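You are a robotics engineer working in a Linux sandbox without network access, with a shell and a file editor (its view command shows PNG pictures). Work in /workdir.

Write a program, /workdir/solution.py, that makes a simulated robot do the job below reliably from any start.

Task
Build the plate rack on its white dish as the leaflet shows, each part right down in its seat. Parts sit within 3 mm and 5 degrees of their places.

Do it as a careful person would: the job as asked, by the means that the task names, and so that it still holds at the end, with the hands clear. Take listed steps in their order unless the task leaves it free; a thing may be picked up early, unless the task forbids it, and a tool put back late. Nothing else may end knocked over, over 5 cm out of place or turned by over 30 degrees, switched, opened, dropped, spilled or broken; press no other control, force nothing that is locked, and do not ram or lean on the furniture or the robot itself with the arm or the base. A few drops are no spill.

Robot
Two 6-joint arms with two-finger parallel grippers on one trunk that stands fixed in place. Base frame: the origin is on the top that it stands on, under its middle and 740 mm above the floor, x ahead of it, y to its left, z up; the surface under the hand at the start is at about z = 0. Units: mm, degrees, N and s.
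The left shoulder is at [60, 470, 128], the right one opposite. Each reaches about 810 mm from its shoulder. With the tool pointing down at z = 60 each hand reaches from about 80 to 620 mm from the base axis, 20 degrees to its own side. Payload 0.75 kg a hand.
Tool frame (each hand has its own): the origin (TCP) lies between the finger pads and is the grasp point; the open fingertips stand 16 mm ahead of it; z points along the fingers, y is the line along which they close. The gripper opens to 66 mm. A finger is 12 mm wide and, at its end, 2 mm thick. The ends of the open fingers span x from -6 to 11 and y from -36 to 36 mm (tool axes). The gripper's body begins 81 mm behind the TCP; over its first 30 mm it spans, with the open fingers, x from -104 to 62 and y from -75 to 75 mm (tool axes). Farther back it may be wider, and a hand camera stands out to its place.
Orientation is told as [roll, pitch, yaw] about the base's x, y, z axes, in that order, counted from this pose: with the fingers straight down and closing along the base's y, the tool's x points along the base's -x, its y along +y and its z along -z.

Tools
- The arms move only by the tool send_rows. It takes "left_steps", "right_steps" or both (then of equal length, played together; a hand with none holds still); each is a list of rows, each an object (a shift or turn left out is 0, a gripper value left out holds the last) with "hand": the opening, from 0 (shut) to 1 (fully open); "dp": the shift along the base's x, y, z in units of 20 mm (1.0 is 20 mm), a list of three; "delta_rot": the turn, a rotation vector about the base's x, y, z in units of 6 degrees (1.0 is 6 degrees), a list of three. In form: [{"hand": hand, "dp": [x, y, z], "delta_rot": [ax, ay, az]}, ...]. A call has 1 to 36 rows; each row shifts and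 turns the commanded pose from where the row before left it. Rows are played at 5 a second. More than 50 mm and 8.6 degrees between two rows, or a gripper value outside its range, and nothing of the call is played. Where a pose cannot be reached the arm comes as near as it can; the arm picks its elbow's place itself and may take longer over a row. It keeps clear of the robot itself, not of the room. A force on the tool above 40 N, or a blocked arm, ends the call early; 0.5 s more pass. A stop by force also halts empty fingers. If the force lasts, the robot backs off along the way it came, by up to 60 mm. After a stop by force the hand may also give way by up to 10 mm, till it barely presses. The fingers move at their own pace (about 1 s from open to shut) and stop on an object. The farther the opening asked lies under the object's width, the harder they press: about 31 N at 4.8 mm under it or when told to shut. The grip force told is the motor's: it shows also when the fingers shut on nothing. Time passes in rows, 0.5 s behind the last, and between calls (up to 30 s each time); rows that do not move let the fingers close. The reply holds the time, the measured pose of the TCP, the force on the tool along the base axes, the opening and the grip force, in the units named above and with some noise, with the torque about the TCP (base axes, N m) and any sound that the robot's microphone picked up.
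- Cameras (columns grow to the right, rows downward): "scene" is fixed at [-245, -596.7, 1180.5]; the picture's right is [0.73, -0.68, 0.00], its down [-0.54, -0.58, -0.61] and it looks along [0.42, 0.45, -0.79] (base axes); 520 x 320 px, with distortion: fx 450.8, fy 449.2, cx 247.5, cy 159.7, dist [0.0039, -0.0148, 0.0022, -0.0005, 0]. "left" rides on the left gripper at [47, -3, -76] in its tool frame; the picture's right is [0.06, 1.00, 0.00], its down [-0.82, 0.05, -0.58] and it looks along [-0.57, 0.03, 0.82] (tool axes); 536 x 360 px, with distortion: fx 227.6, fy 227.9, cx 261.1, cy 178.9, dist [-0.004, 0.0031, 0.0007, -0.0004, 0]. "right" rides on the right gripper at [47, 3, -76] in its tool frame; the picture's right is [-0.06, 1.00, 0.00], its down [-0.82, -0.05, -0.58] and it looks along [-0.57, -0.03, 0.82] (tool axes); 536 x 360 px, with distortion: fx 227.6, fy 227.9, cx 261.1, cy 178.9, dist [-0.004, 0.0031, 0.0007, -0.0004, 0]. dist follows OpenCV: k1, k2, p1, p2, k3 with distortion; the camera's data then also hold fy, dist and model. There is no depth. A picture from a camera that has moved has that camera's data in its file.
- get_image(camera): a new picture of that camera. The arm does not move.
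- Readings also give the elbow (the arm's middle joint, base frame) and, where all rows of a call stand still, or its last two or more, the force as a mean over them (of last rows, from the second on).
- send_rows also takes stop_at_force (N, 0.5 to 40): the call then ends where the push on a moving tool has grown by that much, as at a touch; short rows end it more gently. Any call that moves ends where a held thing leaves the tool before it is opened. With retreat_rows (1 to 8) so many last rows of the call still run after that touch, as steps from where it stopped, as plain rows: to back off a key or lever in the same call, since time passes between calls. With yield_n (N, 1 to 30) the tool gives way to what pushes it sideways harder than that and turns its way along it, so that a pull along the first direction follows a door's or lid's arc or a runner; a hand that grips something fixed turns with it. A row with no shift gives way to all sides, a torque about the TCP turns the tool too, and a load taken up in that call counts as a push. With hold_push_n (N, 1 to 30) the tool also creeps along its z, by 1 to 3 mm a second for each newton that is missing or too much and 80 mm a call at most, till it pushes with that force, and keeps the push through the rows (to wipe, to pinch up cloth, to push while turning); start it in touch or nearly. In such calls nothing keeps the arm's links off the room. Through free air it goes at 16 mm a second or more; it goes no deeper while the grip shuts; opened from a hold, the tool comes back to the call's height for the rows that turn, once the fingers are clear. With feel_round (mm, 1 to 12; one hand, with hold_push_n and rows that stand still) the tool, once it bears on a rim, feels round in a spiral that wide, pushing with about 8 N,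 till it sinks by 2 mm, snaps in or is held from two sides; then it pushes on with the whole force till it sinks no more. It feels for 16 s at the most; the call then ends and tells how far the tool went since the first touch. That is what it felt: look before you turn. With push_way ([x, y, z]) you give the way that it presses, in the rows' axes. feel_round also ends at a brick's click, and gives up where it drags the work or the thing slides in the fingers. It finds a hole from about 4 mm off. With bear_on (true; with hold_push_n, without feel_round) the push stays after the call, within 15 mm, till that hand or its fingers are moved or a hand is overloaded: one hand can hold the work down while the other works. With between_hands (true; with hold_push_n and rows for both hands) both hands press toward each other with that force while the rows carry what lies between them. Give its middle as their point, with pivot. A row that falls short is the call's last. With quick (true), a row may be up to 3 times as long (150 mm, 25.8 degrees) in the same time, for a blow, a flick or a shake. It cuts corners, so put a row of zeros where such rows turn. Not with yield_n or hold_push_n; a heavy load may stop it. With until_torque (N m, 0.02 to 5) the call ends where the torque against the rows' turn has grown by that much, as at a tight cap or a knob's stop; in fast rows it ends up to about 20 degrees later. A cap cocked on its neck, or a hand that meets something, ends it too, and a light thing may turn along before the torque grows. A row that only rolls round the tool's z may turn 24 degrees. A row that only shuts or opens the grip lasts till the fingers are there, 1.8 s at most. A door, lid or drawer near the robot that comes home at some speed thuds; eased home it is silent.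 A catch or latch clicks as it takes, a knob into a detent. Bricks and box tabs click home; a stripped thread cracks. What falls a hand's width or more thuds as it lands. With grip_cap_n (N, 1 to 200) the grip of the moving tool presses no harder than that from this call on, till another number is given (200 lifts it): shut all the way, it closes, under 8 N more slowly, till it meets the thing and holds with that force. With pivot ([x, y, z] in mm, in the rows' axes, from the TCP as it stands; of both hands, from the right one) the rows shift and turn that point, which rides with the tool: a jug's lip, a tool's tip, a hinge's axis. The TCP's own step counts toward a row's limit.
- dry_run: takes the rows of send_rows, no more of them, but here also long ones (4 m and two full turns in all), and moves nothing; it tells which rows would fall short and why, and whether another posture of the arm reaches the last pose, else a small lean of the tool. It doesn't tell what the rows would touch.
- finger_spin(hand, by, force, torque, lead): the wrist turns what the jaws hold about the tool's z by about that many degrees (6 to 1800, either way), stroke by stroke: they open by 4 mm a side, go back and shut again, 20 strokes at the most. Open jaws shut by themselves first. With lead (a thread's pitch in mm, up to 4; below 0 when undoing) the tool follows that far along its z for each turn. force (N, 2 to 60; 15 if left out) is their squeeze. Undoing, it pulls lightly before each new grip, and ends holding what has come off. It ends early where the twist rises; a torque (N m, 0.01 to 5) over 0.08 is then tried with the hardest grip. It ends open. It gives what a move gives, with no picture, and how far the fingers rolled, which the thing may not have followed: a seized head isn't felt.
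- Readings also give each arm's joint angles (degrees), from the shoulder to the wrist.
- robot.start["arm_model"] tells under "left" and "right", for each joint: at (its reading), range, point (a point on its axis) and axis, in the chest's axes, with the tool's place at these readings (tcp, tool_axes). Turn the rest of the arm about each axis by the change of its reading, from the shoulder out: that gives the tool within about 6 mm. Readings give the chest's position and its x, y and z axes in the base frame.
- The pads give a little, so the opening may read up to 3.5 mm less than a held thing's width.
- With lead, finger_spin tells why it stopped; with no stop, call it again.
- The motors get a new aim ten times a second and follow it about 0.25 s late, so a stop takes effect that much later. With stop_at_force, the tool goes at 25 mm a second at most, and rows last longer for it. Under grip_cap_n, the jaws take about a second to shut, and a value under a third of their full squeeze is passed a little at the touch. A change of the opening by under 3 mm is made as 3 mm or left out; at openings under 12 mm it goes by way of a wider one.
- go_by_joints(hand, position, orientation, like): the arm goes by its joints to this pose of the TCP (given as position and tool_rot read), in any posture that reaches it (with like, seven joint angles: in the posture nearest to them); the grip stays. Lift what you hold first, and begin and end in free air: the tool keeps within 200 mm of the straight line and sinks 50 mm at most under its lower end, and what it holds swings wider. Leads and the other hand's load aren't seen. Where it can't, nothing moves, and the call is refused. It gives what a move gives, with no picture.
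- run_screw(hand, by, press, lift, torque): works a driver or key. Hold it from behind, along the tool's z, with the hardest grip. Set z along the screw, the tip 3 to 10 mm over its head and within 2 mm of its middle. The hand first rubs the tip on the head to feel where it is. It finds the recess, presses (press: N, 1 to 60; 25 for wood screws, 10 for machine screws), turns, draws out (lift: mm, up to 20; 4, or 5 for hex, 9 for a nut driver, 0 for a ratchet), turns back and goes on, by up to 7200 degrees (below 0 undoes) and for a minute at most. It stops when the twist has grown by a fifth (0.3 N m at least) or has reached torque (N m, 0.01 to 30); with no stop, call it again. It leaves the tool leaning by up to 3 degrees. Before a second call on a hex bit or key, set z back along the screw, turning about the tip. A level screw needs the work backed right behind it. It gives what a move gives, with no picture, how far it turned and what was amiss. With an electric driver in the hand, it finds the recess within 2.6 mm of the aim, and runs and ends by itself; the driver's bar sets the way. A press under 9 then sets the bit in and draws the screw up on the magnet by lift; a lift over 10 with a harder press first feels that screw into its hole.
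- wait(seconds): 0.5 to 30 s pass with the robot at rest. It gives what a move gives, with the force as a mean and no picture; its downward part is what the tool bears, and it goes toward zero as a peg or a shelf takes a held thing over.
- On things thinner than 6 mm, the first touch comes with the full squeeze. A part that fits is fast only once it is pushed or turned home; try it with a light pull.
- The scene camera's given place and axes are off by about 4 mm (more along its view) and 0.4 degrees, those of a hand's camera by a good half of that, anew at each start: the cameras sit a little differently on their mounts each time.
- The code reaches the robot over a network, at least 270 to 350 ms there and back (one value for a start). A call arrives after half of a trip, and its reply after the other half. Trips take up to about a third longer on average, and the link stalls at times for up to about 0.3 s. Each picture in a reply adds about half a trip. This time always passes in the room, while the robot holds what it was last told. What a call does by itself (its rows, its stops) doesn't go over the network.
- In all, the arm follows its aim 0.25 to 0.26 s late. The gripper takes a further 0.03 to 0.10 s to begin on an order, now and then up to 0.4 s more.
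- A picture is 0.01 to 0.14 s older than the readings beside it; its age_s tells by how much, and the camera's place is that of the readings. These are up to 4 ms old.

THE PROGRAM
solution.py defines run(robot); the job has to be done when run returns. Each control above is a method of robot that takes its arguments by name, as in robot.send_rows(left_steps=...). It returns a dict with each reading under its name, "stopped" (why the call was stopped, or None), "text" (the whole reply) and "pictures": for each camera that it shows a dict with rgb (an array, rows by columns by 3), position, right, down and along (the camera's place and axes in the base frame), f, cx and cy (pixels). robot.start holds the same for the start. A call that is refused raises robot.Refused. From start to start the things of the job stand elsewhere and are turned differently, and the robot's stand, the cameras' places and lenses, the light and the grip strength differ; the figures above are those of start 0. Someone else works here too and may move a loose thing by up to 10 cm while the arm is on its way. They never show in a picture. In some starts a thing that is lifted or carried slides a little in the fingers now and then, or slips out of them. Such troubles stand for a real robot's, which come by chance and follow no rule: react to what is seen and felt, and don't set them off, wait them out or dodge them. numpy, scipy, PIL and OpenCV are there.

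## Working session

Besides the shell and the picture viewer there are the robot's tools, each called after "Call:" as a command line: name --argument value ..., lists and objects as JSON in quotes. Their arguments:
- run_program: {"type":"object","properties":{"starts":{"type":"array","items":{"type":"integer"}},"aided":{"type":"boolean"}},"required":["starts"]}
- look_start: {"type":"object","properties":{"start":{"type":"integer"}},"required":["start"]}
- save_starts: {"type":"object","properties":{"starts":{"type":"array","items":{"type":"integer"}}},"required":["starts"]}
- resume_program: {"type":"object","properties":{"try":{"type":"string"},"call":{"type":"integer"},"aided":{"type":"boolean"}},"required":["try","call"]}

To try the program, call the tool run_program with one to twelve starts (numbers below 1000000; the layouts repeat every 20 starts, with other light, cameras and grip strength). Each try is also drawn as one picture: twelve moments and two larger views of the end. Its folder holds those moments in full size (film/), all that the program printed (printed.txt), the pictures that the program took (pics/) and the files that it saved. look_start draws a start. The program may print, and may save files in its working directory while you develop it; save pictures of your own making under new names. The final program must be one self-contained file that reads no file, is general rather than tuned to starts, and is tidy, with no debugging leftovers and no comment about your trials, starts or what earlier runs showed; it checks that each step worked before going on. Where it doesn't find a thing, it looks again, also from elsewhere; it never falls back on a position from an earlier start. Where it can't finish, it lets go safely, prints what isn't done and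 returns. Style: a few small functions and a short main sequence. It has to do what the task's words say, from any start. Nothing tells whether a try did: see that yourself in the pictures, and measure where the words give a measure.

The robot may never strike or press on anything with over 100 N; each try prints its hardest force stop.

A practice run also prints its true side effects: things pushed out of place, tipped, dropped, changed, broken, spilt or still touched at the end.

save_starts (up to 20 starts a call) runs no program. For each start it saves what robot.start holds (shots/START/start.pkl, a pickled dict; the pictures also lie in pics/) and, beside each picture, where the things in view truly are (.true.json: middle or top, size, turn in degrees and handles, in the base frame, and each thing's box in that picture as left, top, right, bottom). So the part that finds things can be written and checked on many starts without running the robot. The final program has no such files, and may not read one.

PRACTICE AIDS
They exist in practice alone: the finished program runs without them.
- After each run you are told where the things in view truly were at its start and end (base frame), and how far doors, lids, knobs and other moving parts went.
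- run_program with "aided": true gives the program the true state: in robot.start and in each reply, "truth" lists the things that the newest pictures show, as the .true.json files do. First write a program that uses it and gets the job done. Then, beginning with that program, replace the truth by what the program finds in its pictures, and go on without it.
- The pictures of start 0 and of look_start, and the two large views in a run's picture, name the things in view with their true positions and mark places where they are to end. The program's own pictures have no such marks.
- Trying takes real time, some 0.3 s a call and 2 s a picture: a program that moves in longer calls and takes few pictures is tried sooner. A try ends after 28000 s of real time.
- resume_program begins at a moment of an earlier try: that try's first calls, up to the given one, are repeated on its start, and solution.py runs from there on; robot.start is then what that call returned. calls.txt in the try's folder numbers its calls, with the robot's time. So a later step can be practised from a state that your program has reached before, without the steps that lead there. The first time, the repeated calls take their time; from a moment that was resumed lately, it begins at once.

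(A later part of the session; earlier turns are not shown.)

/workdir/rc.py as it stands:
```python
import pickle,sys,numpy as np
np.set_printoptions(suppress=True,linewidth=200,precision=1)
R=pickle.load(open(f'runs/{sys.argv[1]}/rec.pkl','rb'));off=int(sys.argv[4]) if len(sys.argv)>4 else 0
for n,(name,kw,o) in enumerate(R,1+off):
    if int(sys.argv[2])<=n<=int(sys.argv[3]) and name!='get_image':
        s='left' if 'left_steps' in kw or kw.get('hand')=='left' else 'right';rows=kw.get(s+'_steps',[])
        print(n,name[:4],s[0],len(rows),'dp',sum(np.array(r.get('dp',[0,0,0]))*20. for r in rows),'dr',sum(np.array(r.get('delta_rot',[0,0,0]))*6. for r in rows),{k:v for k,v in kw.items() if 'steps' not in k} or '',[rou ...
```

Call:
run_program --starts '[3,14,0,10]' --aided true

```text
start 3: the program ran to its end; ended at 2211 s after 888 calls; force stops 0; side effects: none; picture: runs/017_start3/film.png
truly, at the start (base frame, mm): cross bar middle [421.0, 314.0, 36.0], turned -90.0 degrees; cross bar middle [476.0, 314.0, 36.0], turned -90.0 degrees; long rail middle [446.0, -1.0, 34.0], turned -90.0 degrees; long rail middle [492.0, -1.0, 34.0], turned -90.0 degrees; plate hoop middle [291.0, 404.0, 69.0], turned -90.0 degrees; plate hoop middle [291.0, 368.0, 69.0], turned -90.0 degrees; plate hoop middle [291.0, 332.0, 69.0], turned -90.0 degrees; plate hoop middle [291.0, 296.0, 69.0], turned -90.0 degrees; plate hoop middle [291.0, 260.0, 69.0], turned -90.0 degrees; plate hoop middle [291.0, 224.0, 69.0], turned -90.0 degrees; glass peg middle [451.0, -239.0, 75.0], turned -90.0 degrees; glass peg middle [451.0, -287.0, 75.0], turned -90.0 degrees; glass peg middle [451.0, -335.0, 75.0], turned -90.0 degrees; glass peg middle [451.0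, -383.0, 75.0], turned -90.0 degrees; cutlery cup middle [259.0, -250.0, 59.0], turned 112.0 degrees; cup divider middle [299.0, -366.0, 66.0], turned -90.0 degrees
truly, at the end (base frame, mm): cross bar middle [306.0, 140.0, 42.0], turned 0.0 degrees; cross bar middle [306.0, -60.0, 42.0], turned 0.0 degrees; long rail middle [261.0, 40.0, 56.0], turned -90.0 degrees; long rail middle [351.0, 40.0, 56.0], turned -90.0 degrees; plate hoop middle [305.0, 55.0, 103.0], turned -90.0 degrees; plate hoop middle [306.0, 85.0, 103.0], turned -90.0 degrees; plate hoop middle [305.0, -35.0, 103.0], turned -90.0 degrees; plate hoop middle [305.0, -5.0, 103.0], turned -89.0 degrees; plate hoop middle [305.0, 25.0, 103.0], turned -90.0 degrees; plate hoop middle [305.0, 115.0, 103.0], turned -90.0 degrees; glass peg middle [226.0, -61.0, 97.0], turned -79.0 degrees; glass peg middle [385.0, -60.0, 97.0], turned -87.0 degrees; glass peg middle [226.0, 140.0, 97.0], turned -173.0 degrees; glass peg middle [386.0, 140.0, 97.0], turned 4.0 degrees; cutlery cup middle [307.0, -132.0, 65.0], turned 90.0 degrees; cup divider middle [300.0, -367.0, 66.0], turned -90.0 degrees
Setback: the hoop is 2.4 mm beside and -0.3 mm above its seat.
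Setback: the hoop is 3.5 mm beside and -0.3 mm above its seat.
Setback: the hoop is 2.7 mm beside and -0.1 mm above its seat.
Setback: the divider is not seen where it should be.
Setback: the divider is not found.
Setback: the divider is not found.
Setback: the divider is not found.
Setback: the divider is not found.
Setback: the divider is not found.
Setback: the divider is not found.
Setback: the divider is not found.
Setback: the divider is not found.
Setback: the divider is not found.
Giving up: a divider could not be set.
Not set: divider.
calls 888 clock 2211.2 cpu 422

start 14: the program ran to its end; ended at 1964 s after 805 calls; force stops 0; side effects: none; picture: runs/017_start14/film.png
truly, at the start (base frame, mm): cross bar middle [437.0, 312.0, 36.0], turned -90.0 degrees; cross bar middle [545.0, 378.0, 9.0], turned -87.0 degrees; long rail middle [446.0, -1.0, 34.0], turned -90.0 degrees; long rail middle [492.0, -1.0, 34.0], turned -90.0 degrees; plate hoop middle [291.0, 404.0, 69.0], turned -90.0 degrees; plate hoop middle [291.0, 368.0, 69.0], turned -90.0 degrees; plate hoop middle [291.0, 332.0, 69.0], turned -90.0 degrees; plate hoop middle [291.0, 296.0, 69.0], turned -90.0 degrees; plate hoop middle [291.0, 260.0, 69.0], turned -90.0 degrees; plate hoop middle [291.0, 224.0, 69.0], turned -90.0 degrees; glass peg middle [451.0, -239.0, 75.0], turned -90.0 degrees; glass peg middle [451.0, -287.0, 75.0], turned -90.0 degrees; glass peg middle [451.0, -335.0, 75.0], turned -90.0 degrees; glass peg middle [451.0, -383.0, 75.0], turned -90.0 degrees; cutlery cup middle [201.0, -333.0, 59.0], turned -54.0 degrees; cup divider middle [299.0, -366.0, 66.0], turned -90.0 degrees
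truly, at the end (base frame, mm): cross bar middle [218.0, -50.0, 42.0], turned -27.0 degrees; cross bar middle [306.0, 129.0, 42.0], turned -26.0 degrees; long rail middle [222.0, 60.0, 56.0], turned -116.0 degrees; long rail middle [303.0, 19.0, 56.0], turned -116.0 degrees; plate hoop middle [282.0, 80.0, 103.0], turned -117.0 degrees; plate hoop middle [255.0, 26.0, 103.0], turned -117.0 degrees; plate hoop middle [228.0, -30.0, 103.0], turned -117.0 degrees; plate hoop middle [241.0, -3.0, 103.0], turned -117.0 degrees; plate hoop middle [269.0, 53.0, 103.0], turned -117.0 degrees; plate hoop middle [324.0, 134.0, 98.0], turned -167.0 degrees; glass peg middle [147.0, -15.0, 97.0], turned -74.0 degrees; glass peg middle [290.0, -86.0, 97.0], turned -118.0 degrees; glass peg middle [235.0, 164.0, 97.0], turned 163.0 degrees; glass peg middle [378.0, 94.0, 97.0], turned -59.0 degrees; cutlery cup middle [186.0, -115.0, 65.0], turned -116.0 degrees; cup divider middle [186.0, -115.0, 76.0], turned -116.0 degrees
Setback: the bar is not seen where it should be.
solution.py:1436: UserWarning: Gimbal lock detected. Setting third angle to zero since it is not possible to uniquely determine all angles.
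  carry_out(scene, next_move(scene, seat))
Setback: the bar is 3.8 mm beside and 0.1 mm above its seat.
Setback: the hoop is 2.3 mm beside and -0.1 mm above its seat.
Setback: the hoop is 2.7 mm beside and 0.0 mm above its seat.
Setback: the hoop is 3.3 mm beside and -0.0 mm above its seat.
Setback: the hoop is 3.2 mm beside and 0.0 mm above its seat.
Setback: the hoop is 3.6 mm beside and -0.1 mm above its seat.
Setback: the hoop is 3.0 mm beside and -0.2 mm above its seat.
Setback: the right arm was stopped: stopped in row 11 (right hand): the held thing left the tool; the commanded pose is now the measured one.
Setback: the hoop is 3.1 mm beside and 0.4 mm above its seat.
Setback: the left arm was stopped: stopped in row 9 (left hand): the arm was blocked (hand on something outside); the commanded pose is now the measured one.
Setback: the hoop is not found.
Setback: the hoop is not found.
Giving up: a hoop could not be set.
Not set: hoop.
calls 805 clock 1964.3 cpu 381

start 0: the program ran to its end; ended at 1315 s after 578 calls; force stops 0; side effects: none; picture: runs/017_start0/film.png
truly, at the start (base frame, mm): cross bar middle [380.0, 433.0, 36.0], turned 88.0 degrees; cross bar middle [478.0, 361.0, 36.0], turned -106.0 degrees; long rail middle [446.0, -1.0, 34.0], turned -90.0 degrees; long rail middle [492.0, -1.0, 34.0], turned -90.0 degrees; plate hoop middle [291.0, 404.0, 69.0], turned -90.0 degrees; plate hoop middle [291.0, 368.0, 69.0], turned -90.0 degrees; plate hoop middle [291.0, 332.0, 69.0], turned -90.0 degrees; plate hoop middle [291.0, 296.0, 69.0], turned -90.0 degrees; plate hoop middle [291.0, 260.0, 69.0], turned -90.0 degrees; plate hoop middle [291.0, 224.0, 69.0], turned -90.0 degrees; glass peg middle [451.0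, -239.0, 75.0], turned -90.0 degrees; glass peg middle [451.0, -287.0, 75.0], turned -90.0 degrees; glass peg middle [451.0, -335.0, 75.0], turned -90.0 degrees; glass peg middle [451.0, -383.0, 75.0], turned -90.0 degrees; cutlery cup middle [200.0, -340.0, 59.0], turned 40.0 degrees; cup divider middle [299.0, -366.0, 66.0], turned -90.0 degrees
truly, at the end (base frame, mm): cross bar middle [306.0, 140.0, 42.0], turned -180.0 degrees; cross bar middle [306.0, -60.0, 42.0], turned -180.0 degrees; long rail middle [261.0, 40.0, 56.0], turned -90.0 degrees; long rail middle [351.0, 40.0, 56.0], turned -90.0 degrees; plate hoop middle [306.0, 115.0, 103.0], turned -90.0 degrees; plate hoop middle [306.0, 55.0, 103.0], turned -89.0 degrees; plate hoop middle [305.0, -35.0, 103.0], turned -90.0 degrees; plate hoop middle [305.0, -5.0, 103.0], turned -89.0 degrees; plate hoop middle [306.0, 25.0, 103.0], turned -89.0 degrees; plate hoop middle [306.0, 85.0, 103.0], turned -90.0 degrees; glass peg middle [386.0, -60.0, 97.0], turned -90.0 degrees; glass peg middle [226.0, 140.0, 97.0], turned 45.0 degrees; glass peg middle [226.0, -60.0, 97.0], turned -45.0 degrees; glass peg middle [386.0, 140.0, 97.0], turned -41.0 degrees; cutlery cup middle [306.0, -133.0, 65.0], turned -90.0 degrees; cup divider middle [306.0, -132.0, 76.0], turned -90.0 degrees
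Setback: the hoop is 2.5 mm beside and 0.0 mm above its seat.
Setback: the hoop is 3.0 mm beside and -0.5 mm above its seat.
Setback: the hoop is 2.7 mm beside and -0.7 mm above its seat.
Setback: the hoop is 2.9 mm beside and -0.6 mm above its seat.
The rack is built.
calls 578 clock 1315.2 cpu 246

start 10: the program ran to its end; ended at 1509 s after 689 calls; force stops 0; side effects: none; picture: runs/017_start10/film.png
truly, at the start (base frame, mm): cross bar middle [392.0, 359.0, 36.0], turned 86.0 degrees; cross bar middle [518.0, 336.0, 34.0], turned -53.0 degrees; long rail middle [446.0, -1.0, 34.0], turned -90.0 degrees; long rail middle [492.0, -1.0, 34.0], turned -90.0 degrees; plate hoop middle [291.0, 404.0, 69.0], turned -90.0 degrees; plate hoop middle [291.0, 368.0, 69.0], turned -90.0 degrees; plate hoop middle [291.0, 332.0, 69.0], turned -90.0 degrees; plate hoop middle [291.0, 296.0, 69.0], turned -90.0 degrees; plate hoop middle [291.0, 260.0, 69.0], turned -90.0 degrees; plate hoop middle [291.0, 224.0, 69.0], turned -90.0 degrees; glass peg middle [451.0, -239.0, 75.0], turned -90.0 degrees; glass peg middle [451.0, -287.0, 75.0], turned -90.0 degrees; glass peg middle [451.0, -335.0, 75.0], turned -90.0 degrees; glass peg middle [451.0, -383.0, 75.0], turned -90.0 degrees; cutlery cup middle [196.0, -255.0, 59.0], turned -121.0 degrees; cup divider middle [299.0, -366.0, 66.0], turned -90.0 degrees
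truly, at the end (base frame, mm): cross bar middle [307.0, 140.0, 42.0], turned -180.0 degrees; cross bar middle [306.0, -61.0, 42.0], turned 0.0 degrees; long rail middle [261.0, 40.0, 56.0], turned -90.0 degrees; long rail middle [351.0, 39.0, 56.0], turned -90.0 degrees; plate hoop middle [307.0, 114.0, 103.0], turned -90.0 degrees; plate hoop middle [306.0, 54.0, 103.0], turned -90.0 degrees; plate hoop middle [305.0, -36.0, 103.0], turned -90.0 degrees; plate hoop middle [306.0, -6.0, 103.0], turned -90.0 degrees; plate hoop middle [306.0, 24.0, 103.0], turned -90.0 degrees; plate hoop middle [306.0, 85.0, 103.0], turned -90.0 degrees; glass peg middle [386.0, -61.0, 97.0], turned -88.0 degrees; glass peg middle [227.0, 140.0, 97.0], turned -123.0 degrees; glass peg middle [226.0, -61.0, 97.0], turned -40.0 degrees; glass peg middle [387.0, 140.0, 97.0], turned -51.0 degrees; cutlery cup middle [307.0, -133.0, 65.0], turned 90.0 degrees; coupling nut middle [251.0, -694.0, 31.0], turned -90.0 degrees
Setback: the peg does not go into its seat.
Setback: the hoop is 3.3 mm beside and 0.2 mm above its seat.
Setback: the hoop is 3.7 mm beside and -0.1 mm above its seat.
The rack is built.
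calls 689 clock 1509.2 cpu 286
```

View /workdir/runs/017_start14/film.png

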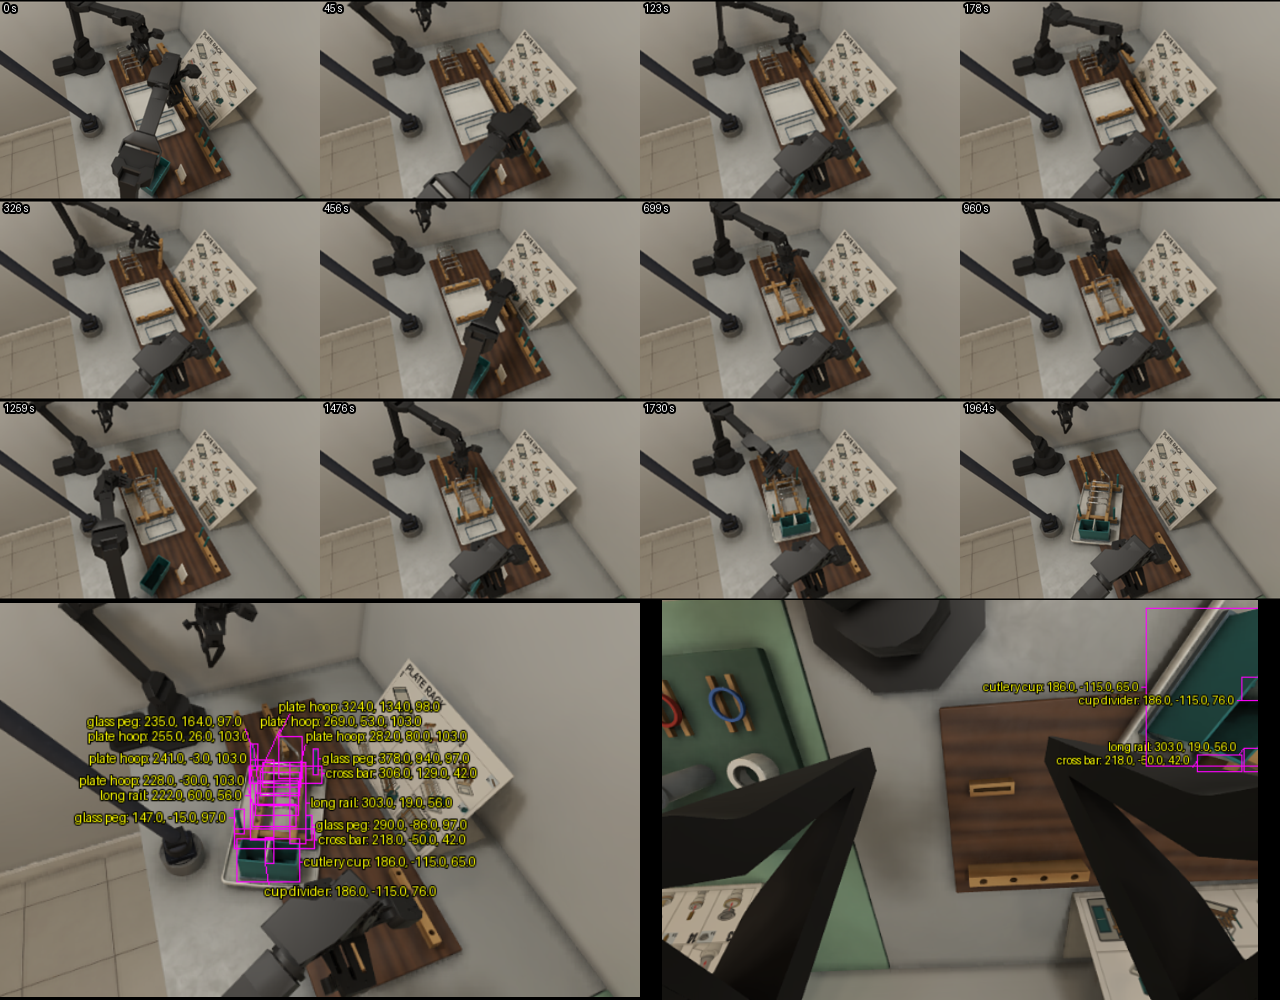

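```bash
cd /workdir; cat lg.sh; grep -n "=== move\|SETBACK\|TROUBLE\|> inspect\|> find\|!!" runs/017_start14/log.txt | cut -c1-200
```

```text
#!/bin/bash
# lg.sh run from to : compact log (S=1 shows settles, L=1 shows look scores)
grep -v -e '^  File' -e '^    ' runs/$1/log.txt | awk -v a=${2:-0} -v b=${3:-99999} '$1>=a && $1<=b' | { [ -n "$S" ] && cat || grep -v ' settle '; } | { [ -n "$L" ] && cat || sed -e 's/\( op [0-9.]*\) .*/\1/'; } | sed -e 's/  */ /g' -e 's/\[ /[/g' -e 's/; the commanded pose is now the measured one//' -e 's/the left tool went since the first touch//' -e "s/'hold_push_n': 9, 'push_way': .0, 0, -1., //" -e 's/^ //' -e 's/\. / /g' -e 's/\.\]/]/g' | awk '/ look /{if(p)print p; p=$0; next} {if(p && ($3 ~ /^(hoop|peg|bar|rail|cup|divider)$/)){$1="";$2="";print p $0; p=""} else {if(p)print p; p=""; print}} END{if(p)print p}' | cut -c1-${W:-210}
15:  26    64 > find
24:  26    64 > find
38:  26    64 > find
46:  26    64 > find
57:  26    64 > find
65:  26    64 > find
73:  26    64 > find
83:  26    64 > find
94:  26    64 > find
104:  26    64 > find
110:  26    64 === move bar 0 left grip 0
154:  54   158 === move bar 1 left grip 0
159:  56   165 TROUBLE in approach the bar is not seen where it should be
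160:  56   165 SETBACK the bar is not seen where it should be
161:  56   165 > find
198:  74   256 === move bar [473.7 272.5 110.7 122.9  90.    0. ] left grip 12
246: 107   353 SETBACK the bar is 3.8 mm beside and 0.1 mm above its seat
248: 107   353 === move bar 1 left grip 2
291: 136   424 === move rail 2 right grip 0
339: 168   494 === move rail 3 right grip 3
385: 197   553 === move hoop 4 left grip 0
434: 228   620 === move hoop 5 left grip 0
477: 252   670 === move hoop 6 left grip 0
526: 283   734 === move hoop 7 left grip 0
569: 308   785 === move hoop 8 left grip 0
619: 340   851 === move hoop 9 left grip 0
668: 371   910 SETBACK the hoop is 2.3 mm beside and -0.1 mm above its seat
670: 371   910 === move hoop 9 left grip 0
691: 384   933 SETBACK the hoop is 2.7 mm beside and 0.0 mm above its seat
693: 384   933 === move hoop 9 left grip 0
714: 397   957 SETBACK the hoop is 3.3 mm beside and -0.0 mm above its seat
716: 397   957 === move hoop 9 left grip 0
737: 410   980 SETBACK the hoop is 3.2 mm beside and 0.0 mm above its seat
739: 410   980 === move hoop 9 left grip 0
760: 423  1002 SETBACK the hoop is 3.6 mm beside and -0.1 mm above its seat
762: 423  1002 === move hoop 9 left grip 0
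783: 436  1025 > inspect
798: 443  1044 === move peg 13 right grip 0
845: 472  1114 === move peg 10 left grip 0
894: 502  1184 === move peg 11 right grip 5
996: 564  1314 === move peg 12 right grip 0
1044: 594  1380 === move peg 13 right grip 0
1086: 619  1431 > inspect
1106: 627  1456 === move hoop 9 left grip 0
1128: 641  1487 > inspect
1147: 648  1506 === move cup 14 right grip 0
1168: 659  1528 !! stopped in row 11 (right hand): the held thing left the tool; the commanded pose is now the measured one []
1169: 659  1533 TROUBLE in insert the right arm was stopped: stopped in row 11 (right hand): the held thing left the tool; the commanded pose is now the measured one
1170: 659  1533 SETBACK the right arm was stopped: stopped in row 11 (right hand): the held thing left the tool; the commanded pose is now the measured one
1173: 662  1540 > find
1189: 670  1560 === move cup 14 right grip 0
1231: 693  1612 === move divider 15 right grip 0
1276: 721  1674 > inspect
1297: 729  1699 === move hoop 9 left grip 1
1314: 740  1730 !! stopped in row 9 (left hand): the arm was blocked (hand on something outside); the commanded pose is now the measured one []
1315: 740  1732 SETBACK the left arm was stopped: stopped in row 9 (left hand): the arm was blocked (hand on something outside); the commanded pose is now the measured one
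1319: 742  1734 !! stopped in row 5 (left hand): the held thing left the tool; the commanded pose is now the measured one []
1320: 742  1736 TROUBLE in insert the left arm was stopped: stopped in row 5 (left hand): the held thing left the tool; the commanded pose is now the measured one
1322: 745  1743 > find
1353: 774  1840 TROUBLE in find the hoop is not found
1354: 774  1840 > find
1388: 804  1954 TROUBLE in find the hoop is not found
```

```bash
cd /workdir && S=1 ./lg.sh 017_start14 721 746; python rc.py 017_start14 729 746 | cut -c1-220
```

```text
721 1674 look r [309.5 -119.1 176.3 179.8 -2 -88.6] op 66.1  divider [312.2 -122.3 26 -0 0 91.1] dish: [0 -133.5 9.8 -0.1 0 89.9] true [306 -133 76] yaw -90.0 tilt 0 err [-0.6 -0.5 -0.2]
721 1674 check divider 0.0 -0.0 1
721 1674 > inspect
721 1674 travel room 30 height 200 2
722 1681 travel room 30 height 220 2
724 1686 look l [300.2 99.1 219.1 179.7 -20.3 -179.8] op 66.1
724 1686 travel room 30 height 219 2
725 1691 travel room 30 height 220 2
727 1696 look r [300.4 -100.4 219.1 -179.9 -19.8 179.8] op 66.1
727 1696 travel room 30 height 219 2
729 1699 look r [270.9 -9.4 220.7 -179.7 -15.4 180 ] op 66.1
729 1699 check hoop 0.3 0.4 2
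729 1699 check hoop 0.7 0.1 3
729 1699 check hoop 0.3 -0.3 3
729 1699 check hoop 0.3 0.8 3
729 1699 check hoop 0.8 0.5 2
729 1699 check hoop 3.1 0.4 2
729 1699 check peg 0.4 0.1 1
729 1699 check peg 0.4 0.5 2
729 1699 check peg 0.3 0.0 2
729 1699 check peg 0.2 -0.1 3
729 1699 check divider 0.1 -0.1 1
729 1699 > next_move
729 1699 === move hoop 9 left grip 1
729 1699 > approach
729 1699 travel room 30 height 221 2
730 1706 travel room 30 height 215 2
732 1711 look l [308.9 114.4 194.4 158.2 -0 -178.7] op 66.1  hoop [307.1 125.4 54.1 -3.7 0.1 1.6] dish: [0.1 114.5 37.8 -3.7 0 0.4] true [306 118 103] yaw -90.0 tilt 4 err [-0.4 -0.2 0 ]
733 1714 settle [1 -7.6 18.8]
734 1716 settle [0.4 0.6 0.6]
735 1716 look l [307.5 123 176 158.9 -0 -178.5] op 21.5  hoop [307 125.4 53.9 -3.6 0 1.5] dish: [0.1 114.5 37.6 -3.7 -0.1 0.3] true [306 118 103] yaw -90.0 tilt 4 err [-0.4 -0.3 -0.1]
735 1716 settle [0.6 -5.2 17.9]
736 1719 settle [-0.5 -0.5 -0.4]
737 1719 look l [306.3 128.3 156.9 158.9 -0 -178.4] op 21.5  hoop [307 125.4 53.9 -3.7 -0 1.3] dish: [0.1 114.6 37.5 -3.7 -0.1 0.1] true [306 118 103] yaw -90.0 tilt 4 err [-0.5 -0.2 -0.2]
737 1719 settle [-0.6 -0.1 -1.2]
737 1719 > grasp
738 1721 settle [-1.8 -1.7 0 ]
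740 1730 !! stopped in row 9 (left hand): the arm was blocked (hand on something outside) []
740 1732 SETBACK the left arm was stopped: stopped in row 9 (left hand): the arm was blocked (hand on something outside)
740 1732 > free_hand
741 1734 > insert
741 1734 travel room 21 height 341 3
742 1734 !! stopped in row 5 (left hand): the held thing left the tool []
742 1736 TROUBLE in insert the left arm was stopped: stopped in row 5 (left hand): the held thing left the tool
742 1736 > let_go
745 1743 > find
745 1743 travel room 30 height 220 2
730 send r 21 dp [ -81.1 -389.    56.4] dr [-0.3 -4.2 -0.2]   -> [188.7, -412.6, 281.2] [-1.7, 10.7, -2.1] F [1.1, 0.7, 1.2] 66.1 1705.9 
731 send l 20 dp [ 102.  -288.1  -67.4] dr [ 19.9 -11.3  -1.1]   -> [309.4, 106.9, 195.8] [23.3, -0.2, -0.8] F [2.6, -6.2, 2.7] 66.1 1710.8 
733 send l 2 dp [0. 0. 0.] dr [0. 0. 0.]  [22] -> [308.9, 107.1, 195.6] [22.8, -0.3, -0.9] F [3.9, -5.1, 2.0] 21.5 1713.5 
734 send l 7 dp [  1.6   8.6 -19.5] dr [-0.4  0.   0.5]   -> [308.7, 115.2, 177.5] [22.7, -0.2, -0.8] F [2.5, -4.1, -0.2] 21.5 1715.8 
736 send l 7 dp [  0.    5.6 -18.8] dr [ 0.2 -0.1 -0.1]   -> [307.7, 120.5, 158.4] [22.7, -0.2, -0.8] F [2.4, -5.7, 0.6] 21.5 1718.8 
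738 send l 3 dp [0. 0. 0.] dr [0. 0. 0.]  [0] -> [307.4, 120.9, 158.8] [22.7, -0.2, -0.7] F [0.1, -1.2, 0.8] 4.6 1721.4 
739 send l 36 dp [ 1.5 -1.8 -1. ] dr [  2.6  -2.7 -71.6]   -> [312.7, 121.4, 161.9] [23.9, -3.1, -65.1] F [-0.3, -4.8, 3.3] 23.8 1729.8 
740 send l 36 dp [ -1.9  -3.2 -10.5] dr [   3.5   -1.5 -101.1]   -> [300.1, 114.2, 160.0] [22.3, -7.2, -81.2] F [-1.6, -1.7, 0.6] 22.0 1732.3 stopped in row 9 (left hand): the arm was blocked (hand on something outside);
741 send l 3 dp [0. 0. 0.] dr [0. 0. 0.]  [0] -> [300.0, 114.2, 160.3] [22.3, -7.1, -81.1] F [-2.3, -2.0, 0.6] 21.8 1733.7 
742 send l 36 dp [ 6.4  9.8 59.5] dr [ 7.1  8.5 79.9]   -> [314.6, 107.2, 227.1] [23.9, -5.8, -83.1] F [1.0, 1.3, -0.3] 0.0 1736.5 stopped in row 5 (left hand): the held thing left the tool; the commanded pose is now the
743 send l 2 dp [0. 0. 0.] dr [0. 0. 0.]  [22] -> [314.7, 107.2, 227.2] [24.0, -5.8, -83.1] F [-0.2, 0.1, -0.3] 22.0 1738.2 
744 send l 9 dp [-16.7   4.5  50.9] dr [-1.8 -1.1 -0. ]   -> [300.1, 111.2, 268.3] [24.4, -6.6, -82.9] F [0.0, 0.3, -1.7] 22.0 1740.9 
745 send l 2 dp [0. 0. 0.] dr [0. 0. 0.]  [66] -> [299.4, 110.9, 269.6] [24.6, -6.8, -83.0] F [0.0, -1.1, -1.6] 66.1 1742.7 
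746 send l 22 dp [ -4.9  -8.7 -58.2] dr [ 0.2 44.6 77.9]   -> [292.8, 103.6, 220.7] [2.0, 19.0, -1.7] F [-2.3, 2.3, -0.5] 66.1 1748.0 
```

```bash
cd /workdir && S=1 ./lg.sh 017_start14 340 442; cat hp.py
```

```text
340 851 look l [300.6 112.9 196.4 -156.5 -0.9 -177.7] op 65.8  hoop [304.3 91.8 53.8 -0.2 0.4 1.2] dish: [-0.1 84.5 37.6 -0.2 0.3 0.6] true [306 85 103] yaw -89.0 tilt 0 err [-0.4 -0.3 -0.1]
340 851 check hoop 0.2 0.2 1
340 851 > next_move
340 851 === move hoop 9 left grip 0
340 851 > approach
340 851 travel room 27 height 160 2
342 855 look l [286.6 250.4 161.6 -155.3 -0.3 -179.1] op 65.8  hoop [287.3 231.1 20.5 -0.4 0.4 0.8] dish: [-15.3 223.9 4.2 -0.4 0.3 0.2] true [291 224 69] yaw -90.0 tilt 0 err [-0.5 0.3 0.6]
343 858 settle [-1.3 7 19.2]
344 861 settle [-0.7 0.1 -0.7]
345 861 look l [287.3 243.3 141.2 -154.7 -0.4 -179.2] op 21.8  hoop [287.6 230.8 20.7 -0.4 0.3 0.9] dish: [-15.2 223.9 4.4 -0.4 0.3 0.3] true [291 224 69] yaw -90.0 tilt 0 err [-0.5 0.3 0.7]
345 861 settle [-0.8 8 16.4]
346 864 settle [0.8 0.1 -0.4]
347 864 look l [289 235.3 125.2 -154.5 -0.3 -179.1] op 21.8  hoop [287.7 230.8 20.8 -0.3 0.3 0.8] dish: [-15.2 224 4.5 -0.3 0.3 0.3] true [291 224 69] yaw -90.0 tilt 0 err [-0.5 0.3 0.9]
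347 864 settle [0.8 0.2 0.3]
347 864 > grasp
348 866 > lift
350 870 look l [287.3 234.2 172.3 -154.2 -0.6 -179.4] op 4.6  hoop held [-0.6 42.2 94 -154.5 0.3 -179.5] dish: [-16.2 224.8 52.9 -0.4 0 -0.2] true [290 224 117] yaw -90.0 tilt 1 err [-0.7 1.1 1.3]
350 870 > insert
350 870 travel room 21 height 192 2
352 874 look l [305.6 122 199 -154.5 -0.7 -178.7] op 4.6  hoop held [-0.3 42.2 93.9 -154.5 -0 -179.6] dish: [0.6 113 79.9 -0 0.4 0.4] true [306 113 145] yaw -89.0 tilt 0 err [0.5 -0 0.2]
352 874 settle [0.7 -1.4 10.1 0.7 -1.9 9.3]
353 878 settle [0.1 0.7 -0.4 0.1 0.9 0.1]
354 878 look l [303.6 124.2 189.8 -154.4 0.1 -178.3] op 4.6  hoop held [-0.3 42.1 93.6 -154.6 -0 -179.6] dish: [-0.1 115.1 70.9 -0.2 -0.3 0.7] true [305 115 136] yaw -89.0 tilt 1 err [0.2 0.3 0.2]
354 878 settle [-0.1 0.5 7.5 -0.1 0.6 7.9]
355 881 settle [-1.5 -1.1 0.3 -1.5 -0.7 0.2]
356 883 settle [1 0.9 -0.5 1 1.3 -0.7]
357 885 settle [-0.2 1.5 -0.3 -0.2 1 -0.3]
358 885 look l [303.6 123.9 182.2 -154.9 -0.2 -178.6] op 4.6  hoop held [-0.3 41.9 93.6 -154.6 0 -179.6] dish: [-0.5 115.4 63.3 0.2 -0 0.4] true [305 115 128] yaw -89.0 tilt 0 err [-0 0.2 0.7]
358 885 settle [-0.5 1 0.2 -0.5 0.6 0.1]
359 888 settle [0.8 -1.2 -1 0.7 -0.7 -0.8]
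360 890 settle [-1 -0.6 2.5 -1 -0.7 2.4]
361 892 settle [0.7 0.7 -3.5 0.7 0.5 -3.6]
363 895 look l [303.9 122.6 167.2 -154.9 -0 -178.3] op 4.6  hoop held [-0.4 41.9 93.4 -154.7 0.2 -179.6] dish: [0.3 114.3 48.6 0.2 -0.3 0.8] true [305 114 113] yaw -89.0 tilt 1 err [0.5 0.1 1 ]
363 895 entered [0.5 11.2] 20.5
365 899 look l [303.4 124.2 157.5 -154.2 -0 -178.5] op 4.6  hoop held [-0.4 41.9 93.2 -154.7 0.3 -179.7] dish: [0.1 114.7 39.1 -0.5 -0.4 0.7] true [305 115 104] yaw -89.0 tilt 1 err [0.2 0.1 0.5]
365 899 after lower [0.6 1.7]
365 899 settle [-0.6 0.9 0 ]
366 902 settle [0.2 1.5 -0.7]
367 904 settle [-0.1 -0.4 0.8]
367 904 > let_go
371 910 look l [302.6 139.6 199.1 -154.7 -0.7 -178.6] op 66.1  hoop [303.6 120.7 53.7 2.2 0.2 1.2] dish: [-0.2 114.2 37.4 2.2 0.2 0.5] true [305 113 103] yaw -89.0 tilt 2 err [0.5 -0.7 -0.2]
371 910 check hoop 2.3 -0.1 1
371 910 SETBACK the hoop is 2.3 mm beside and -0.1 mm above its seat
371 910 > next_move
371 910 === move hoop 9 left grip 0
371 910 > approach
371 910 travel room 30 height 194 2
373 913 look l [303 135.7 194.5 -156.8 -0.1 -178.8] op 66.1  hoop [303.6 120.2 53.6 2.1 0.2 0.9] dish: [-0.2 113.9 37.3 2.1 0.2 0.2] true [305 113 103] yaw -89.0 tilt 2 err [0.4 -0.9 -0.4]
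374 916 settle [-0.4 7.9 19.1]
375 919 settle [0.1 0.1 -0.7]
376 919 look l [303.5 127.2 175 -157.2 -0.2 -179.3] op 21.8  hoop [303.4 120 53.7 2.1 0.2 1 ] dish: [-0.3 113.9 37.4 2 0.2 0.3] true [305 113 103] yaw -89.0 tilt 2 err [0.4 -0.9 -0.3]
376 919 settle [-0.3 7.1 17.1]
377 922 settle [-0.8 -0.7 0 ]
378 922 look l [302.7 119.3 158.2 -157.1 -0.3 -179.2] op 21.8  hoop [303.3 120 53.9 2 0.2 1 ] dish: [-0.2 113.9 37.6 2 0.1 0.4] true [305 113 103] yaw -89.0 tilt 2 err [0.4 -0.8 -0.1]
378 922 settle [-0.9 -0.8 0.1]
378 922 > grasp
379 925 settle [0.3 -4.6 0 ]
380 927 settle [-0.3 0.2 1.4]
380 927 > let_go
384 933 look l [302.7 141.2 197.1 -154.9 -0.2 -178.7] op 65.8  hoop [303.2 120.3 53.7 2.5 0.3 1 ] dish: [-0.2 114.1 37.4 2.5 0.3 0.4] true [305 113 103] yaw -89.0 tilt 3 err [0.6 -1.1 -0.3]
384 933 check hoop 2.7 0.0 1
384 933 SETBACK the hoop is 2.7 mm beside and 0.0 mm above its seat
384 933 > next_move
384 933 === move hoop 9 left grip 0
384 933 > approach
384 933 travel room 30 height 194 2
386 936 look l [304.6 134.5 195.2 -157.1 -0.3 -178.9] op 65.8  hoop [303.2 119.9 53.4 2.7 0.3 0.9] dish: [-0.2 114.2 37.1 2.6 0.2 0.3] true [305 113 103] yaw -89.0 tilt 3 err [0.5 -1.1 -0.6]
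387 940 settle [0.5 8.1 19.6]
388 942 settle [-1 -0.3 -1.5]
389 942 look l [302.8 125.9 173.7 -158 -0.1 -179.4] op 22.0  hoop [303 120 53.5 2.6 0.3 0.9] dish: [-0.2 114.1 37.2 2.6 0.3 0.2] true [305 113 103] yaw -89.0 tilt 3 err [0.5 -1.1 -0.5]
389 942 settle [-0.8 6.9 15.9]
390 945 settle [0.1 -0.7 -0.4]
391 945 look l [303.3 118.3 157.5 -157.7 -0.1 -179.1] op 22.0  hoop [303 120.1 53.8 2.6 0.3 0.9] dish: [-0.2 114.2 37.5 2.5 0.2 0.3] true [305 113 103] yaw -89.0 tilt 3 err [0.5 -1 -0.2]
391 945 settle [-0.2 -0.9 -0.5]
391 945 > grasp
392 948 settle [0.5 -5.5 0 ]
393 950 settle [0.8 -0.6 0.2]
393 950 > let_go
397 957 look l [303.3 141.7 194.3 -154.9 -0.5 -178.4] op 65.5  hoop [303.3 120.2 53.7 3.2 0.3 1.1] dish: [0.1 114 37.4 3.2 0.2 0.5] true [306 112 103] yaw -89.0 tilt 4 err [-0.1 -0.7 -0.4]
397 957 check hoop 3.3 -0.0 1
397 957 SETBACK the hoop is 3.3 mm beside and -0.0 mm above its seat
397 957 > next_move
397 957 === move hoop 9 left grip 0
397 957 > approach
397 957 travel room 30 height 194 2
399 960 look l [304.2 132.9 195.3 -158.3 -0.4 -179 ] op 65.5  hoop [303.5 119.6 53.4 3.1 0.3 0.9] dish: [0.1 113.8 37.1 3.1 0.3 0.2] true [306 112 103] yaw -89.0 tilt 4 err [-0.2 -0.8 -0.6]
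400 963 settle [0.4 8 19.9]
401 965 settle [0.9 0.3 -0.8]
402 965 look l [304.6 125 174.8 -157.9 -0.2 -179.1] op 21.8  hoop [303.4 119.6 53.5 3 0.3 1 ] dish: [0.2 113.8 37.2 3 0.2 0.3] true [306 112 103] yaw -89.0 tilt 4 err [-0.1 -0.8 -0.5]
402 965 settle [0.6 7.1 17.1]
403 968 settle [0.3 0.5 -0.5]
404 968 look l [304 118.3 157.6 -158 -0.2 -179.1] op 21.8  hoop [303.3 119.7 53.7 3 0.2 1 ] dish: [0.2 113.8 37.4 3 0.2 0.3] true [306 112 103] yaw -89.0 tilt 4 err [-0.2 -0.8 -0.3]
404 968 settle [0.2 0.3 -0.4]
404 968 > grasp
405 971 settle [0.8 -5.6 0 ]
406 973 settle [-0.3 -1 0.1]
406 973 > let_go
410 980 look l [302.6 140.5 195 -154.7 -0.2 -178.4] op 65.8  hoop [302.9 120.1 53.8 3.1 0.2 1 ] dish: [-0.2 114 37.5 3 0.2 0.4] true [305 112 103] yaw -89.0 tilt 3 err [0.5 -0.6 -0.3]
410 980 check hoop 3.2 0.0 1
410 980 SETBACK the hoop is 3.2 mm beside and 0.0 mm above its seat
410 980 > next_move
410 980 === move hoop 9 left grip 0
410 980 > approach
410 980 travel room 30 height 194 2
412 983 look l [302.1 132.7 195.3 -158.1 -0.3 -179 ] op 65.8  hoop [302.9 119.6 53.8 2.9 0.3 0.9] dish: [-0.3 113.7 37.4 2.8 0.3 0.2] true [305 112 103] yaw -89.0 tilt 3 err [0.4 -0.8 -0.3]
413 986 settle [-1 7.2 19.8]
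414 988 settle [-0.2 -0.1 -0.8]
415 988 look l [302.8 124.9 175 -157.9 0.1 -179.2] op 22.3  hoop [302.9 119.5 53.9 2.9 0.2 0.9] dish: [-0.3 113.7 37.6 2.9 0.2 0.3] true [305 112 103] yaw -89.0 tilt 3 err [0.4 -0.8 -0.1]
415 988 settle [-0.5 6.8 16.9]
416 991 settle [0 -0.2 -0.1]
417 991 look l [303.1 117.7 158.2 -158.1 -0.3 -179.2] op 22.3  hoop [302.8 119.7 54.1 2.9 0.2 0.9] dish: [-0.2 113.7 37.8 2.9 0.1 0.3] true [305 112 103] yaw -89.0 tilt 3 err [0.4 -0.8 0.1]
417 991 settle [-0.1 -0.5 -0.1]
417 991 > grasp
418 994 settle [0.4 -6.2 0 ]
419 996 settle [0 -0.3 0.4]
419 996 > let_go
423 1002 look l [303.7 142.1 195 -154.6 -0.2 -178.3] op 66.1  hoop [302.9 120.2 53.7 3.5 0.2 1.2] dish: [0 114 37.4 3.5 0.2 0.6] true [306 112 103] yaw -89.0 tilt 4 err [-0.3 -1 -0.4]
423 1002 check hoop 3.6 -0.1 1
423 1002 SETBACK the hoop is 3.6 mm beside and -0.1 mm above its seat
423 1002 > next_move
423 1002 === move hoop 9 left grip 0
423 1002 > approach
423 1002 travel room 30 height 194 2
425 1006 look l [303.7 132.3 194.5 -158.6 -0.2 -178.9] op 66.1  hoop [303.2 119.7 53.6 3.3 0.3 1 ] dish: [0 113.8 37.3 3.3 0.2 0.3] true [306 112 103] yaw -89.0 tilt 4 err [-0.3 -1.1 -0.5]
426 1009 settle [0.6 7.6 19.2]
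427 1011 settle [-0.3 -0.8 0.1]
428 1011 look l [303 123.7 175.9 -158.4 0 -179.1] op 21.8  hoop [303.1 119.8 53.8 3.4 0.2 1 ] dish: [0.1 113.8 37.4 3.3 0.2 0.3] true [306 112 103] yaw -89.0 tilt 4 err [-0.2 -1 -0.3]
428 1011 settle [-0.5 6.2 17.9]
429 1014 settle [-0 -0.4 0.7]
430 1014 look l [303.4 117.2 158.7 -158.5 -0 -178.9] op 21.8  hoop [302.9 120.1 54.1 3.4 0.2 0.9] dish: [0.1 113.9 37.7 3.4 0.2 0.2] true [306 112 103] yaw -89.0 tilt 4 err [-0.3 -1 0 ]
430 1014 settle [0.1 -0.5 0.4]
430 1014 > grasp
431 1017 settle [0.8 -8 0 ]
432 1019 settle [0.6 0 0.2]
432 1019 > let_go
436 1025 look l [303 144 195.3 -154 -0.7 -178.7] op 66.1  hoop [302.6 120.4 53.7 2.8 0.3 1.2] dish: [-0.1 114 37.3 2.8 0.2 0.5] true [305 112 103] yaw -89.0 tilt 3 err [0.6 -0.4 -0.4]
436 1025 check hoop 3.0 -0.1 1
436 1025 > inspect
436 1025 travel room 30 height 195 2
438 1030 look l [298.6 99.9 219 -179.9 -20 179.7] op 66.1
438 1030 travel room 30 height 219 2
439 1036 travel room 30 height 220 2
441 1040 look r [300.7 -100.5 217.8 -179.8 -19.9 -180 ] op 65.8
441 1040 travel room 30 height 218 2
# history of true poses of things that are in the rack
import sys,pickle,numpy as np
name=sys.argv[1]
for run in sys.argv[2:]:
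    L=pickle.load(open(f'/workdir/runs/{run}/rec.pkl','rb'));H={}
    for n,(c,kw,o) in enumerate(L,1):
        tr=o.get('truth')
        if c!='get_image' or not tr: continue
        for x in (tr['things'] if isinstance(tr,dict) else tr):
            if name in x['name']:
                p=x['centre']
                if 200<p[0]<400 and -170<p[1]<150 and p[2]<106:
                    k=(round((p[1]+35.5)/30),round(p[0]/40));v=(p[0],p[1],p[2],x['tilt'])
                    if not H.setdefault(k,[]) or H[k][-1][1]!=v: H[k].append((n,v))
    print(run)
    for k in sorted(H): print('  ',k,' '.join('%d:%s'%(n,'/'.join('%g'%a for a in v)) for n,v in H[k]))
```

```bash
cd /workdir && for r in 017_start3 017_start0 017_start10 017_start14; do echo $r; grep -B1 "check hoop" runs/$r/log.txt | grep -v "^--" | grep "dish:" | sed -e 's/  */ /g' | awk '{print $1}' | while read n; do grep "^ *$n .* hoop .*dish:" runs/$r/log.txt | sed -e 's/  */ /g' -e 's/.*dish:/'$n'/' ; done; grep "SETBACK" runs/$r/log.txt | cut -c1-100; done; python hp.py hoop 017_start3 017_start0 017_start10
```

```text
017_start3
181 [ 0. -35.9 36.9 -0.2 0.4 -0. ] true [305. -35. 103.] yaw -89.0 tilt 0 err [ 0.9 -0.7 -0.7]
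207 [-0.2 -5.6 36.9 -0.3 -0. 0. ] true [305. -5. 103.] yaw -89.0 tilt 0 err [ 0.2 -0.4 -0.8]
235 [-0.3 24.2 36.8 2.3 0.1 0.2] true [305. 23. 103.] yaw -90.0 tilt 3 err [ 0.3 -0.8 -0.9]
248 [ 0. 24.1 36.5 3.4 0.3 0.1] true [305. 22. 103.] yaw -90.0 tilt 4 err [ 0.8 -0.8 -1.2]
261 [-0.2 24.3 36.7 -0.6 -0.3 0.6] true [305. 25. 103.] yaw -89.0 tilt 0 err [ 0. -0.2 -1. ]
286 [-0.3 54.2 36.4 1.5 -0. 0.4] true [305. 53. 103.] yaw -89.0 tilt 2 err [ 0.2 -0.1 -1.2]
310 [-0. 84.5 37. -3.4 0.2 0.2] true [306. 87. 103.] yaw -90.0 tilt 3 err [-0.3 0.5 -0.7]
330 [ 0.2 84.6 37. -0. 0.2 0.2] true [306. 85. 103.] yaw -89.0 tilt 0 err [-0.2 -0.4 -0.6]
355 [ -0.3 114.3 37.1 0.3 0.1 0.1] true [305. 115. 103.] yaw -90.0 tilt 0 err [ 0.3 -1. -0.6]
 235   523 SETBACK the hoop is 2.4 mm beside and -0.3 mm above its seat
 248   545 SETBACK the hoop is 3.5 mm beside and -0.3 mm above its seat
 310   666 SETBACK the hoop is 2.7 mm beside and -0.1 mm above its seat
 601  1288 SETBACK the divider is not seen where it should be
017_start0
159 [ 0.6 -36.1 37.1 2.4 0.2 0.1] true [306. -37. 103.] yaw -90.0 tilt 2 err [ 0.3 -1.1 -0.6]
173 [ 0.1 -34.9 36.7 -0.1 0.2 0.7] true [306. -35. 103.] yaw -90.0 tilt 0 err [-0.2 0.1 -1. ]
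199 [ 0.1 -6. 36.8 -0.2 0.2 0.1] true [306. -5. 103.] yaw -89.0 tilt 0 err [-0.2 -0.8 -0.8]
228 [ 0.3 24. 36.9 2.7 0. -0.1] true [306. 23. 103.] yaw -90.0 tilt 3 err [-0.2 -1.3 -0.8]
242 [ 0.4 23.9 36.6 2.3 0.1 -0.1] true [306. 23. 103.] yaw -90.0 tilt 3 err [-0.1 -1. -1.1]
255 [ 0.2 24.2 36.8 -0.3 0.1 0.2] true [306. 25. 103.] yaw -89.0 tilt 0 err [-0.2 -0.6 -0.8]
280 [ 0.2 54.1 36.6 2.6 0.3 0.1] true [306. 53. 103.] yaw -90.0 tilt 3 err [-0.1 -1.2 -1.1]
293 [ 0.3 54.4 36.8 0. 0.1 0.3] true [306. 55. 103.] yaw -89.0 tilt 0 err [-0.2 -0.7 -0.9]
318 [ 0.2 84.2 36.8 0.2 0.1 -0. ] true [306. 85. 103.] yaw -90.0 tilt 0 err [-0.2 -1. -0.8]
345 [ 0.5 114.3 37.2 -0. 0.4 0.3] true [306. 115. 103.] yaw -90.0 tilt 0 err [ 0.3 -0.7 -0.5]
 159   387 SETBACK the hoop is 2.5 mm beside and 0.0 mm above its seat
 228   535 SETBACK the hoop is 3.0 mm beside and -0.5 mm above its seat
 242   560 SETBACK the hoop is 2.7 mm beside and -0.7 mm above its seat
 280   634 SETBACK the hoop is 2.9 mm beside and -0.6 mm above its seat
017_start10
168 [ 1.2 -36.4 36.5 0. 0. -0.3] true [306. -35. 103.] yaw -90.0 tilt 0 err [ 0.7 -1.4 -1.1]
195 [ 0.8 -6.2 36.7 -0.1 0. 0. ] true [306. -5. 103.] yaw -89.0 tilt 0 err [ 0.3 -1.1 -0.9]
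220 [ 0.7 23.9 36.8 0.1 -0. 0. ] true [306. 24. 103.] yaw -90.0 tilt 0 err [ 0.2 -0.2 -0.9]
245 [ 0.6 53.7 36.8 0.2 -0. -0.2] true [306. 54. 103.] yaw -90.0 tilt 0 err [ 0.1 -0.4 -0.8]
271 [ 0.4 84.1 37.5 2.1 0.2 -0.1] true [306. 83. 103.] yaw -90.0 tilt 2 err [ 0.1 -0.7 -0.1]
299 [ 0.5 114.3 37.4 0.1 0.1 0.1] true [306. 115. 103.] yaw -90.0 tilt 0 err [ 0.1 -0.8 -0.2]
607 [ 0.5 83.9 37.4 3.6 0.1 -0.2] true [306. 82. 103.] yaw -90.0 tilt 4 err [ 0.1 -1.2 -0.3]
620 [ 0.8 84.2 37. 0.4 -0.1 -0.1] true [306. 85. 103.] yaw -90.0 tilt 0 err [ 0.3 -1.2 -0.6]
 455   978 SETBACK the peg does not go into its seat
 607  1313 SETBACK the hoop is 3.7 mm beside and -0.1 mm above its seat
017_start14
228 [ 0.2 -35.7 37.2 -0.1 0.5 -0. ] true [305. -35. 103.] yaw -89.0 tilt 0 err [ 1.1 -0.6 -0.4]
252 [ 0.4 -5.6 37.2 -0.3 0.2 0.4] true [306. -5. 103.] yaw -89.0 tilt 0 err [ 0.1 -0.4 -0.5]
283 [-0.1 24.2 37.3 -0.5 -0.1 0.4] true [305. 25. 103.] yaw -89.0 tilt 0 err [ 0.4 -0.4 -0.3]
308 [-0.1 54.3 37. -0. 0.3 0.5] true [306. 55. 103.] yaw -89.0 tilt 0 err [-0.3 -0.6 -0.6]
340 [-0.1 84.5 37.6 -0.2 0.3 0.6] true [306. 85. 103.] yaw -89.0 tilt 0 err [-0.4 -0.3 -0.1]
371 [ -0.2 114.2 37.4 2.2 0.2 0.5] true [305. 113. 103.] yaw -89.0 tilt 2 err [ 0.5 -0.7 -0.2]
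384 [ -0.2 114.1 37.4 2.5 0.3 0.4] true [305. 113. 103.] yaw -89.0 tilt 3 err [ 0.6 -1.1 -0.3]
397 [ 0.1 114. 37.4 3.2 0.2 0.5] true [306. 112. 103.] yaw -89.0 tilt 4 err [-0.1 -0.7 -0.4]
410 [ -0.2 114. 37.5 3. 0.2 0.4] true [305. 112. 103.] yaw -89.0 tilt 3 err [ 0.5 -0.6 -0.3]
423 [ 0. 114. 37.4 3.5 0.2 0.6] true [306. 112. 103.] yaw -89.0 tilt 4 err [-0.3 -1. -0.4]
436 [ -0.1 114. 37.3 2.8 0.2 0.5] true [305. 112. 103.] yaw -89.0 tilt 3 err [ 0.6 -0.4 -0.4]
641 [ -0.1 114.3 37.2 -3.1 0.3 0.1] true [306. 117. 103.] yaw -90.0 tilt 4 err [-0.4 -0. -0.5]
  56   165 SETBACK the bar is not seen where it should be
 107   353 SETBACK the bar is 3.8 mm beside and 0.1 mm above its seat
 371   910 SETBACK the hoop is 2.3 mm beside and -0.1 mm above its seat
 384   933 SETBACK the hoop is 2.7 mm beside and 0.0 mm above its seat
 397   957 SETBACK the hoop is 3.3 mm beside and -0.0 mm above its seat
 410   980 SETBACK the hoop is 3.2 mm beside and 0.0 mm above its seat
 423  1002 SETBACK the hoop is 3.6 mm beside and -0.1 mm above its seat
 659  1533 SETBACK the right arm was stopped: stopped in row 11 (right hand): the held thing left th
 740  1732 SETBACK the left arm was stopped: stopped in row 9 (left hand): the arm was blocked (hand
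017_start3
   (0, 8) 177:305/-35/104/1 181:305/-35/103/0 457:305/-36/103/0 465:305/-35/103/0 533:305/-36/103/0 589:305/-35/103/0
   (1, 8) 203:305/-5/103/1 207:305/-5/103/0
   (2, 8) 231:305/26/104/0 235:305/23/103/3 248:305/22/103/4 261:305/25/103/0
   (3, 8) 286:305/53/103/2 306:305/54/103/2 310:305/53/103/2 330:305/55/103/0 477:305/55/104/0 481:305/55/103/0 604:306/55/103/0 615:305/55/103/0
   (4, 8) 306:306/84/103/0 310:306/87/103/3 330:306/85/103/0 403:306/84/103/0 414:306/85/103/0 448:306/84/103/0 454:306/85/103/0 455:306/84/103/0 477:306/85/104/0 481:306/85/103/0 530:306/84/103/0 604:306/85/103/0
   (5, 8) 351:305/115/103/1 355:305/115/103/0 403:305/114/103/0 445:305/115/103/0 448:305/114/103/0 454:305/115/103/0 455:305/114/103/0 477:305/115/104/0 481:305/115/103/0 509:305/114/103/0 601:306/114/103/0 615:306/115/103/0 625:305/115/103/0
017_start0
   (0, 8) 155:305/-35/105/1 159:306/-37/103/2 173:306/-35/103/0 222:305/-35/103/0 439:305/-35/104/0 443:305/-35/103/0
   (1, 8) 195:306/-5/103/0 224:305/-5/103/0 439:306/-5/104/0 443:306/-5/103/0 466:305/-5/103/0
   (2, 8) 224:305/25/103/0 228:306/23/103/3 255:306/25/103/0 439:306/25/104/0 443:306/25/103/0
   (3, 8) 276:306/55/104/0 280:306/53/103/3 293:306/55/103/0 439:306/55/104/0 443:306/55/103/0
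   (4, 8) 314:305/85/104/0 318:306/85/103/0 439:306/85/104/0 443:306/85/103/0
   (5, 8) 345:306/115/103/0 439:306/115/104/0 443:306/115/103/0
017_start10
   (0, 8) 163:307/-35/105/0 168:306/-35/103/0 331:306/-36/103/0 389:306/-35/103/0 392:306/-36/103/0 401:306/-35/103/0 404:306/-36/103/0 412:306/-35/103/0 415:306/-36/103/0 427:306/-35/103/0 555:305/-35/103/0 576:305/-36/103/0
   (1, 8) 191:306/-5/104/0 195:306/-5/103/0 331:306/-6/103/0 389:306/-5/104/0 392:306/-6/103/0 401:306/-5/103/0 404:306/-6/103/0 412:306/-5/103/0 415:306/-6/103/0 427:306/-5/103/0 579:306/-6/103/0
   (2, 8) 216:306/25/104/1 220:306/24/103/0 389:306/24/104/0 392:306/24/103/0 439:306/25/103/0 455:306/24/103/0 492:306/25/103/0 551:306/24/103/0
   (3, 8) 241:306/54/103/0 389:306/54/104/0 392:306/54/103/0
   (4, 8) 271:306/83/103/2 331:306/82/104/3 335:306/82/103/3 389:306/82/104/3 392:306/82/103/3 401:306/82/104/3 404:306/82/103/3 412:306/82/104/3 415:306/82/103/3 430:306/82/103/4 514:307/82/103/4 523:306/82/103/4 620:306/85/103/0
   (5, 8) 295:306/115/104/1 299:306/115/103/0 331:306/114/103/0 389:306/115/104/0 392:306/114/103/0 401:306/115/103/0 404:306/114/103/0 412:306/115/103/0 430:307/115/103/0 576:307/114/103/0
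```

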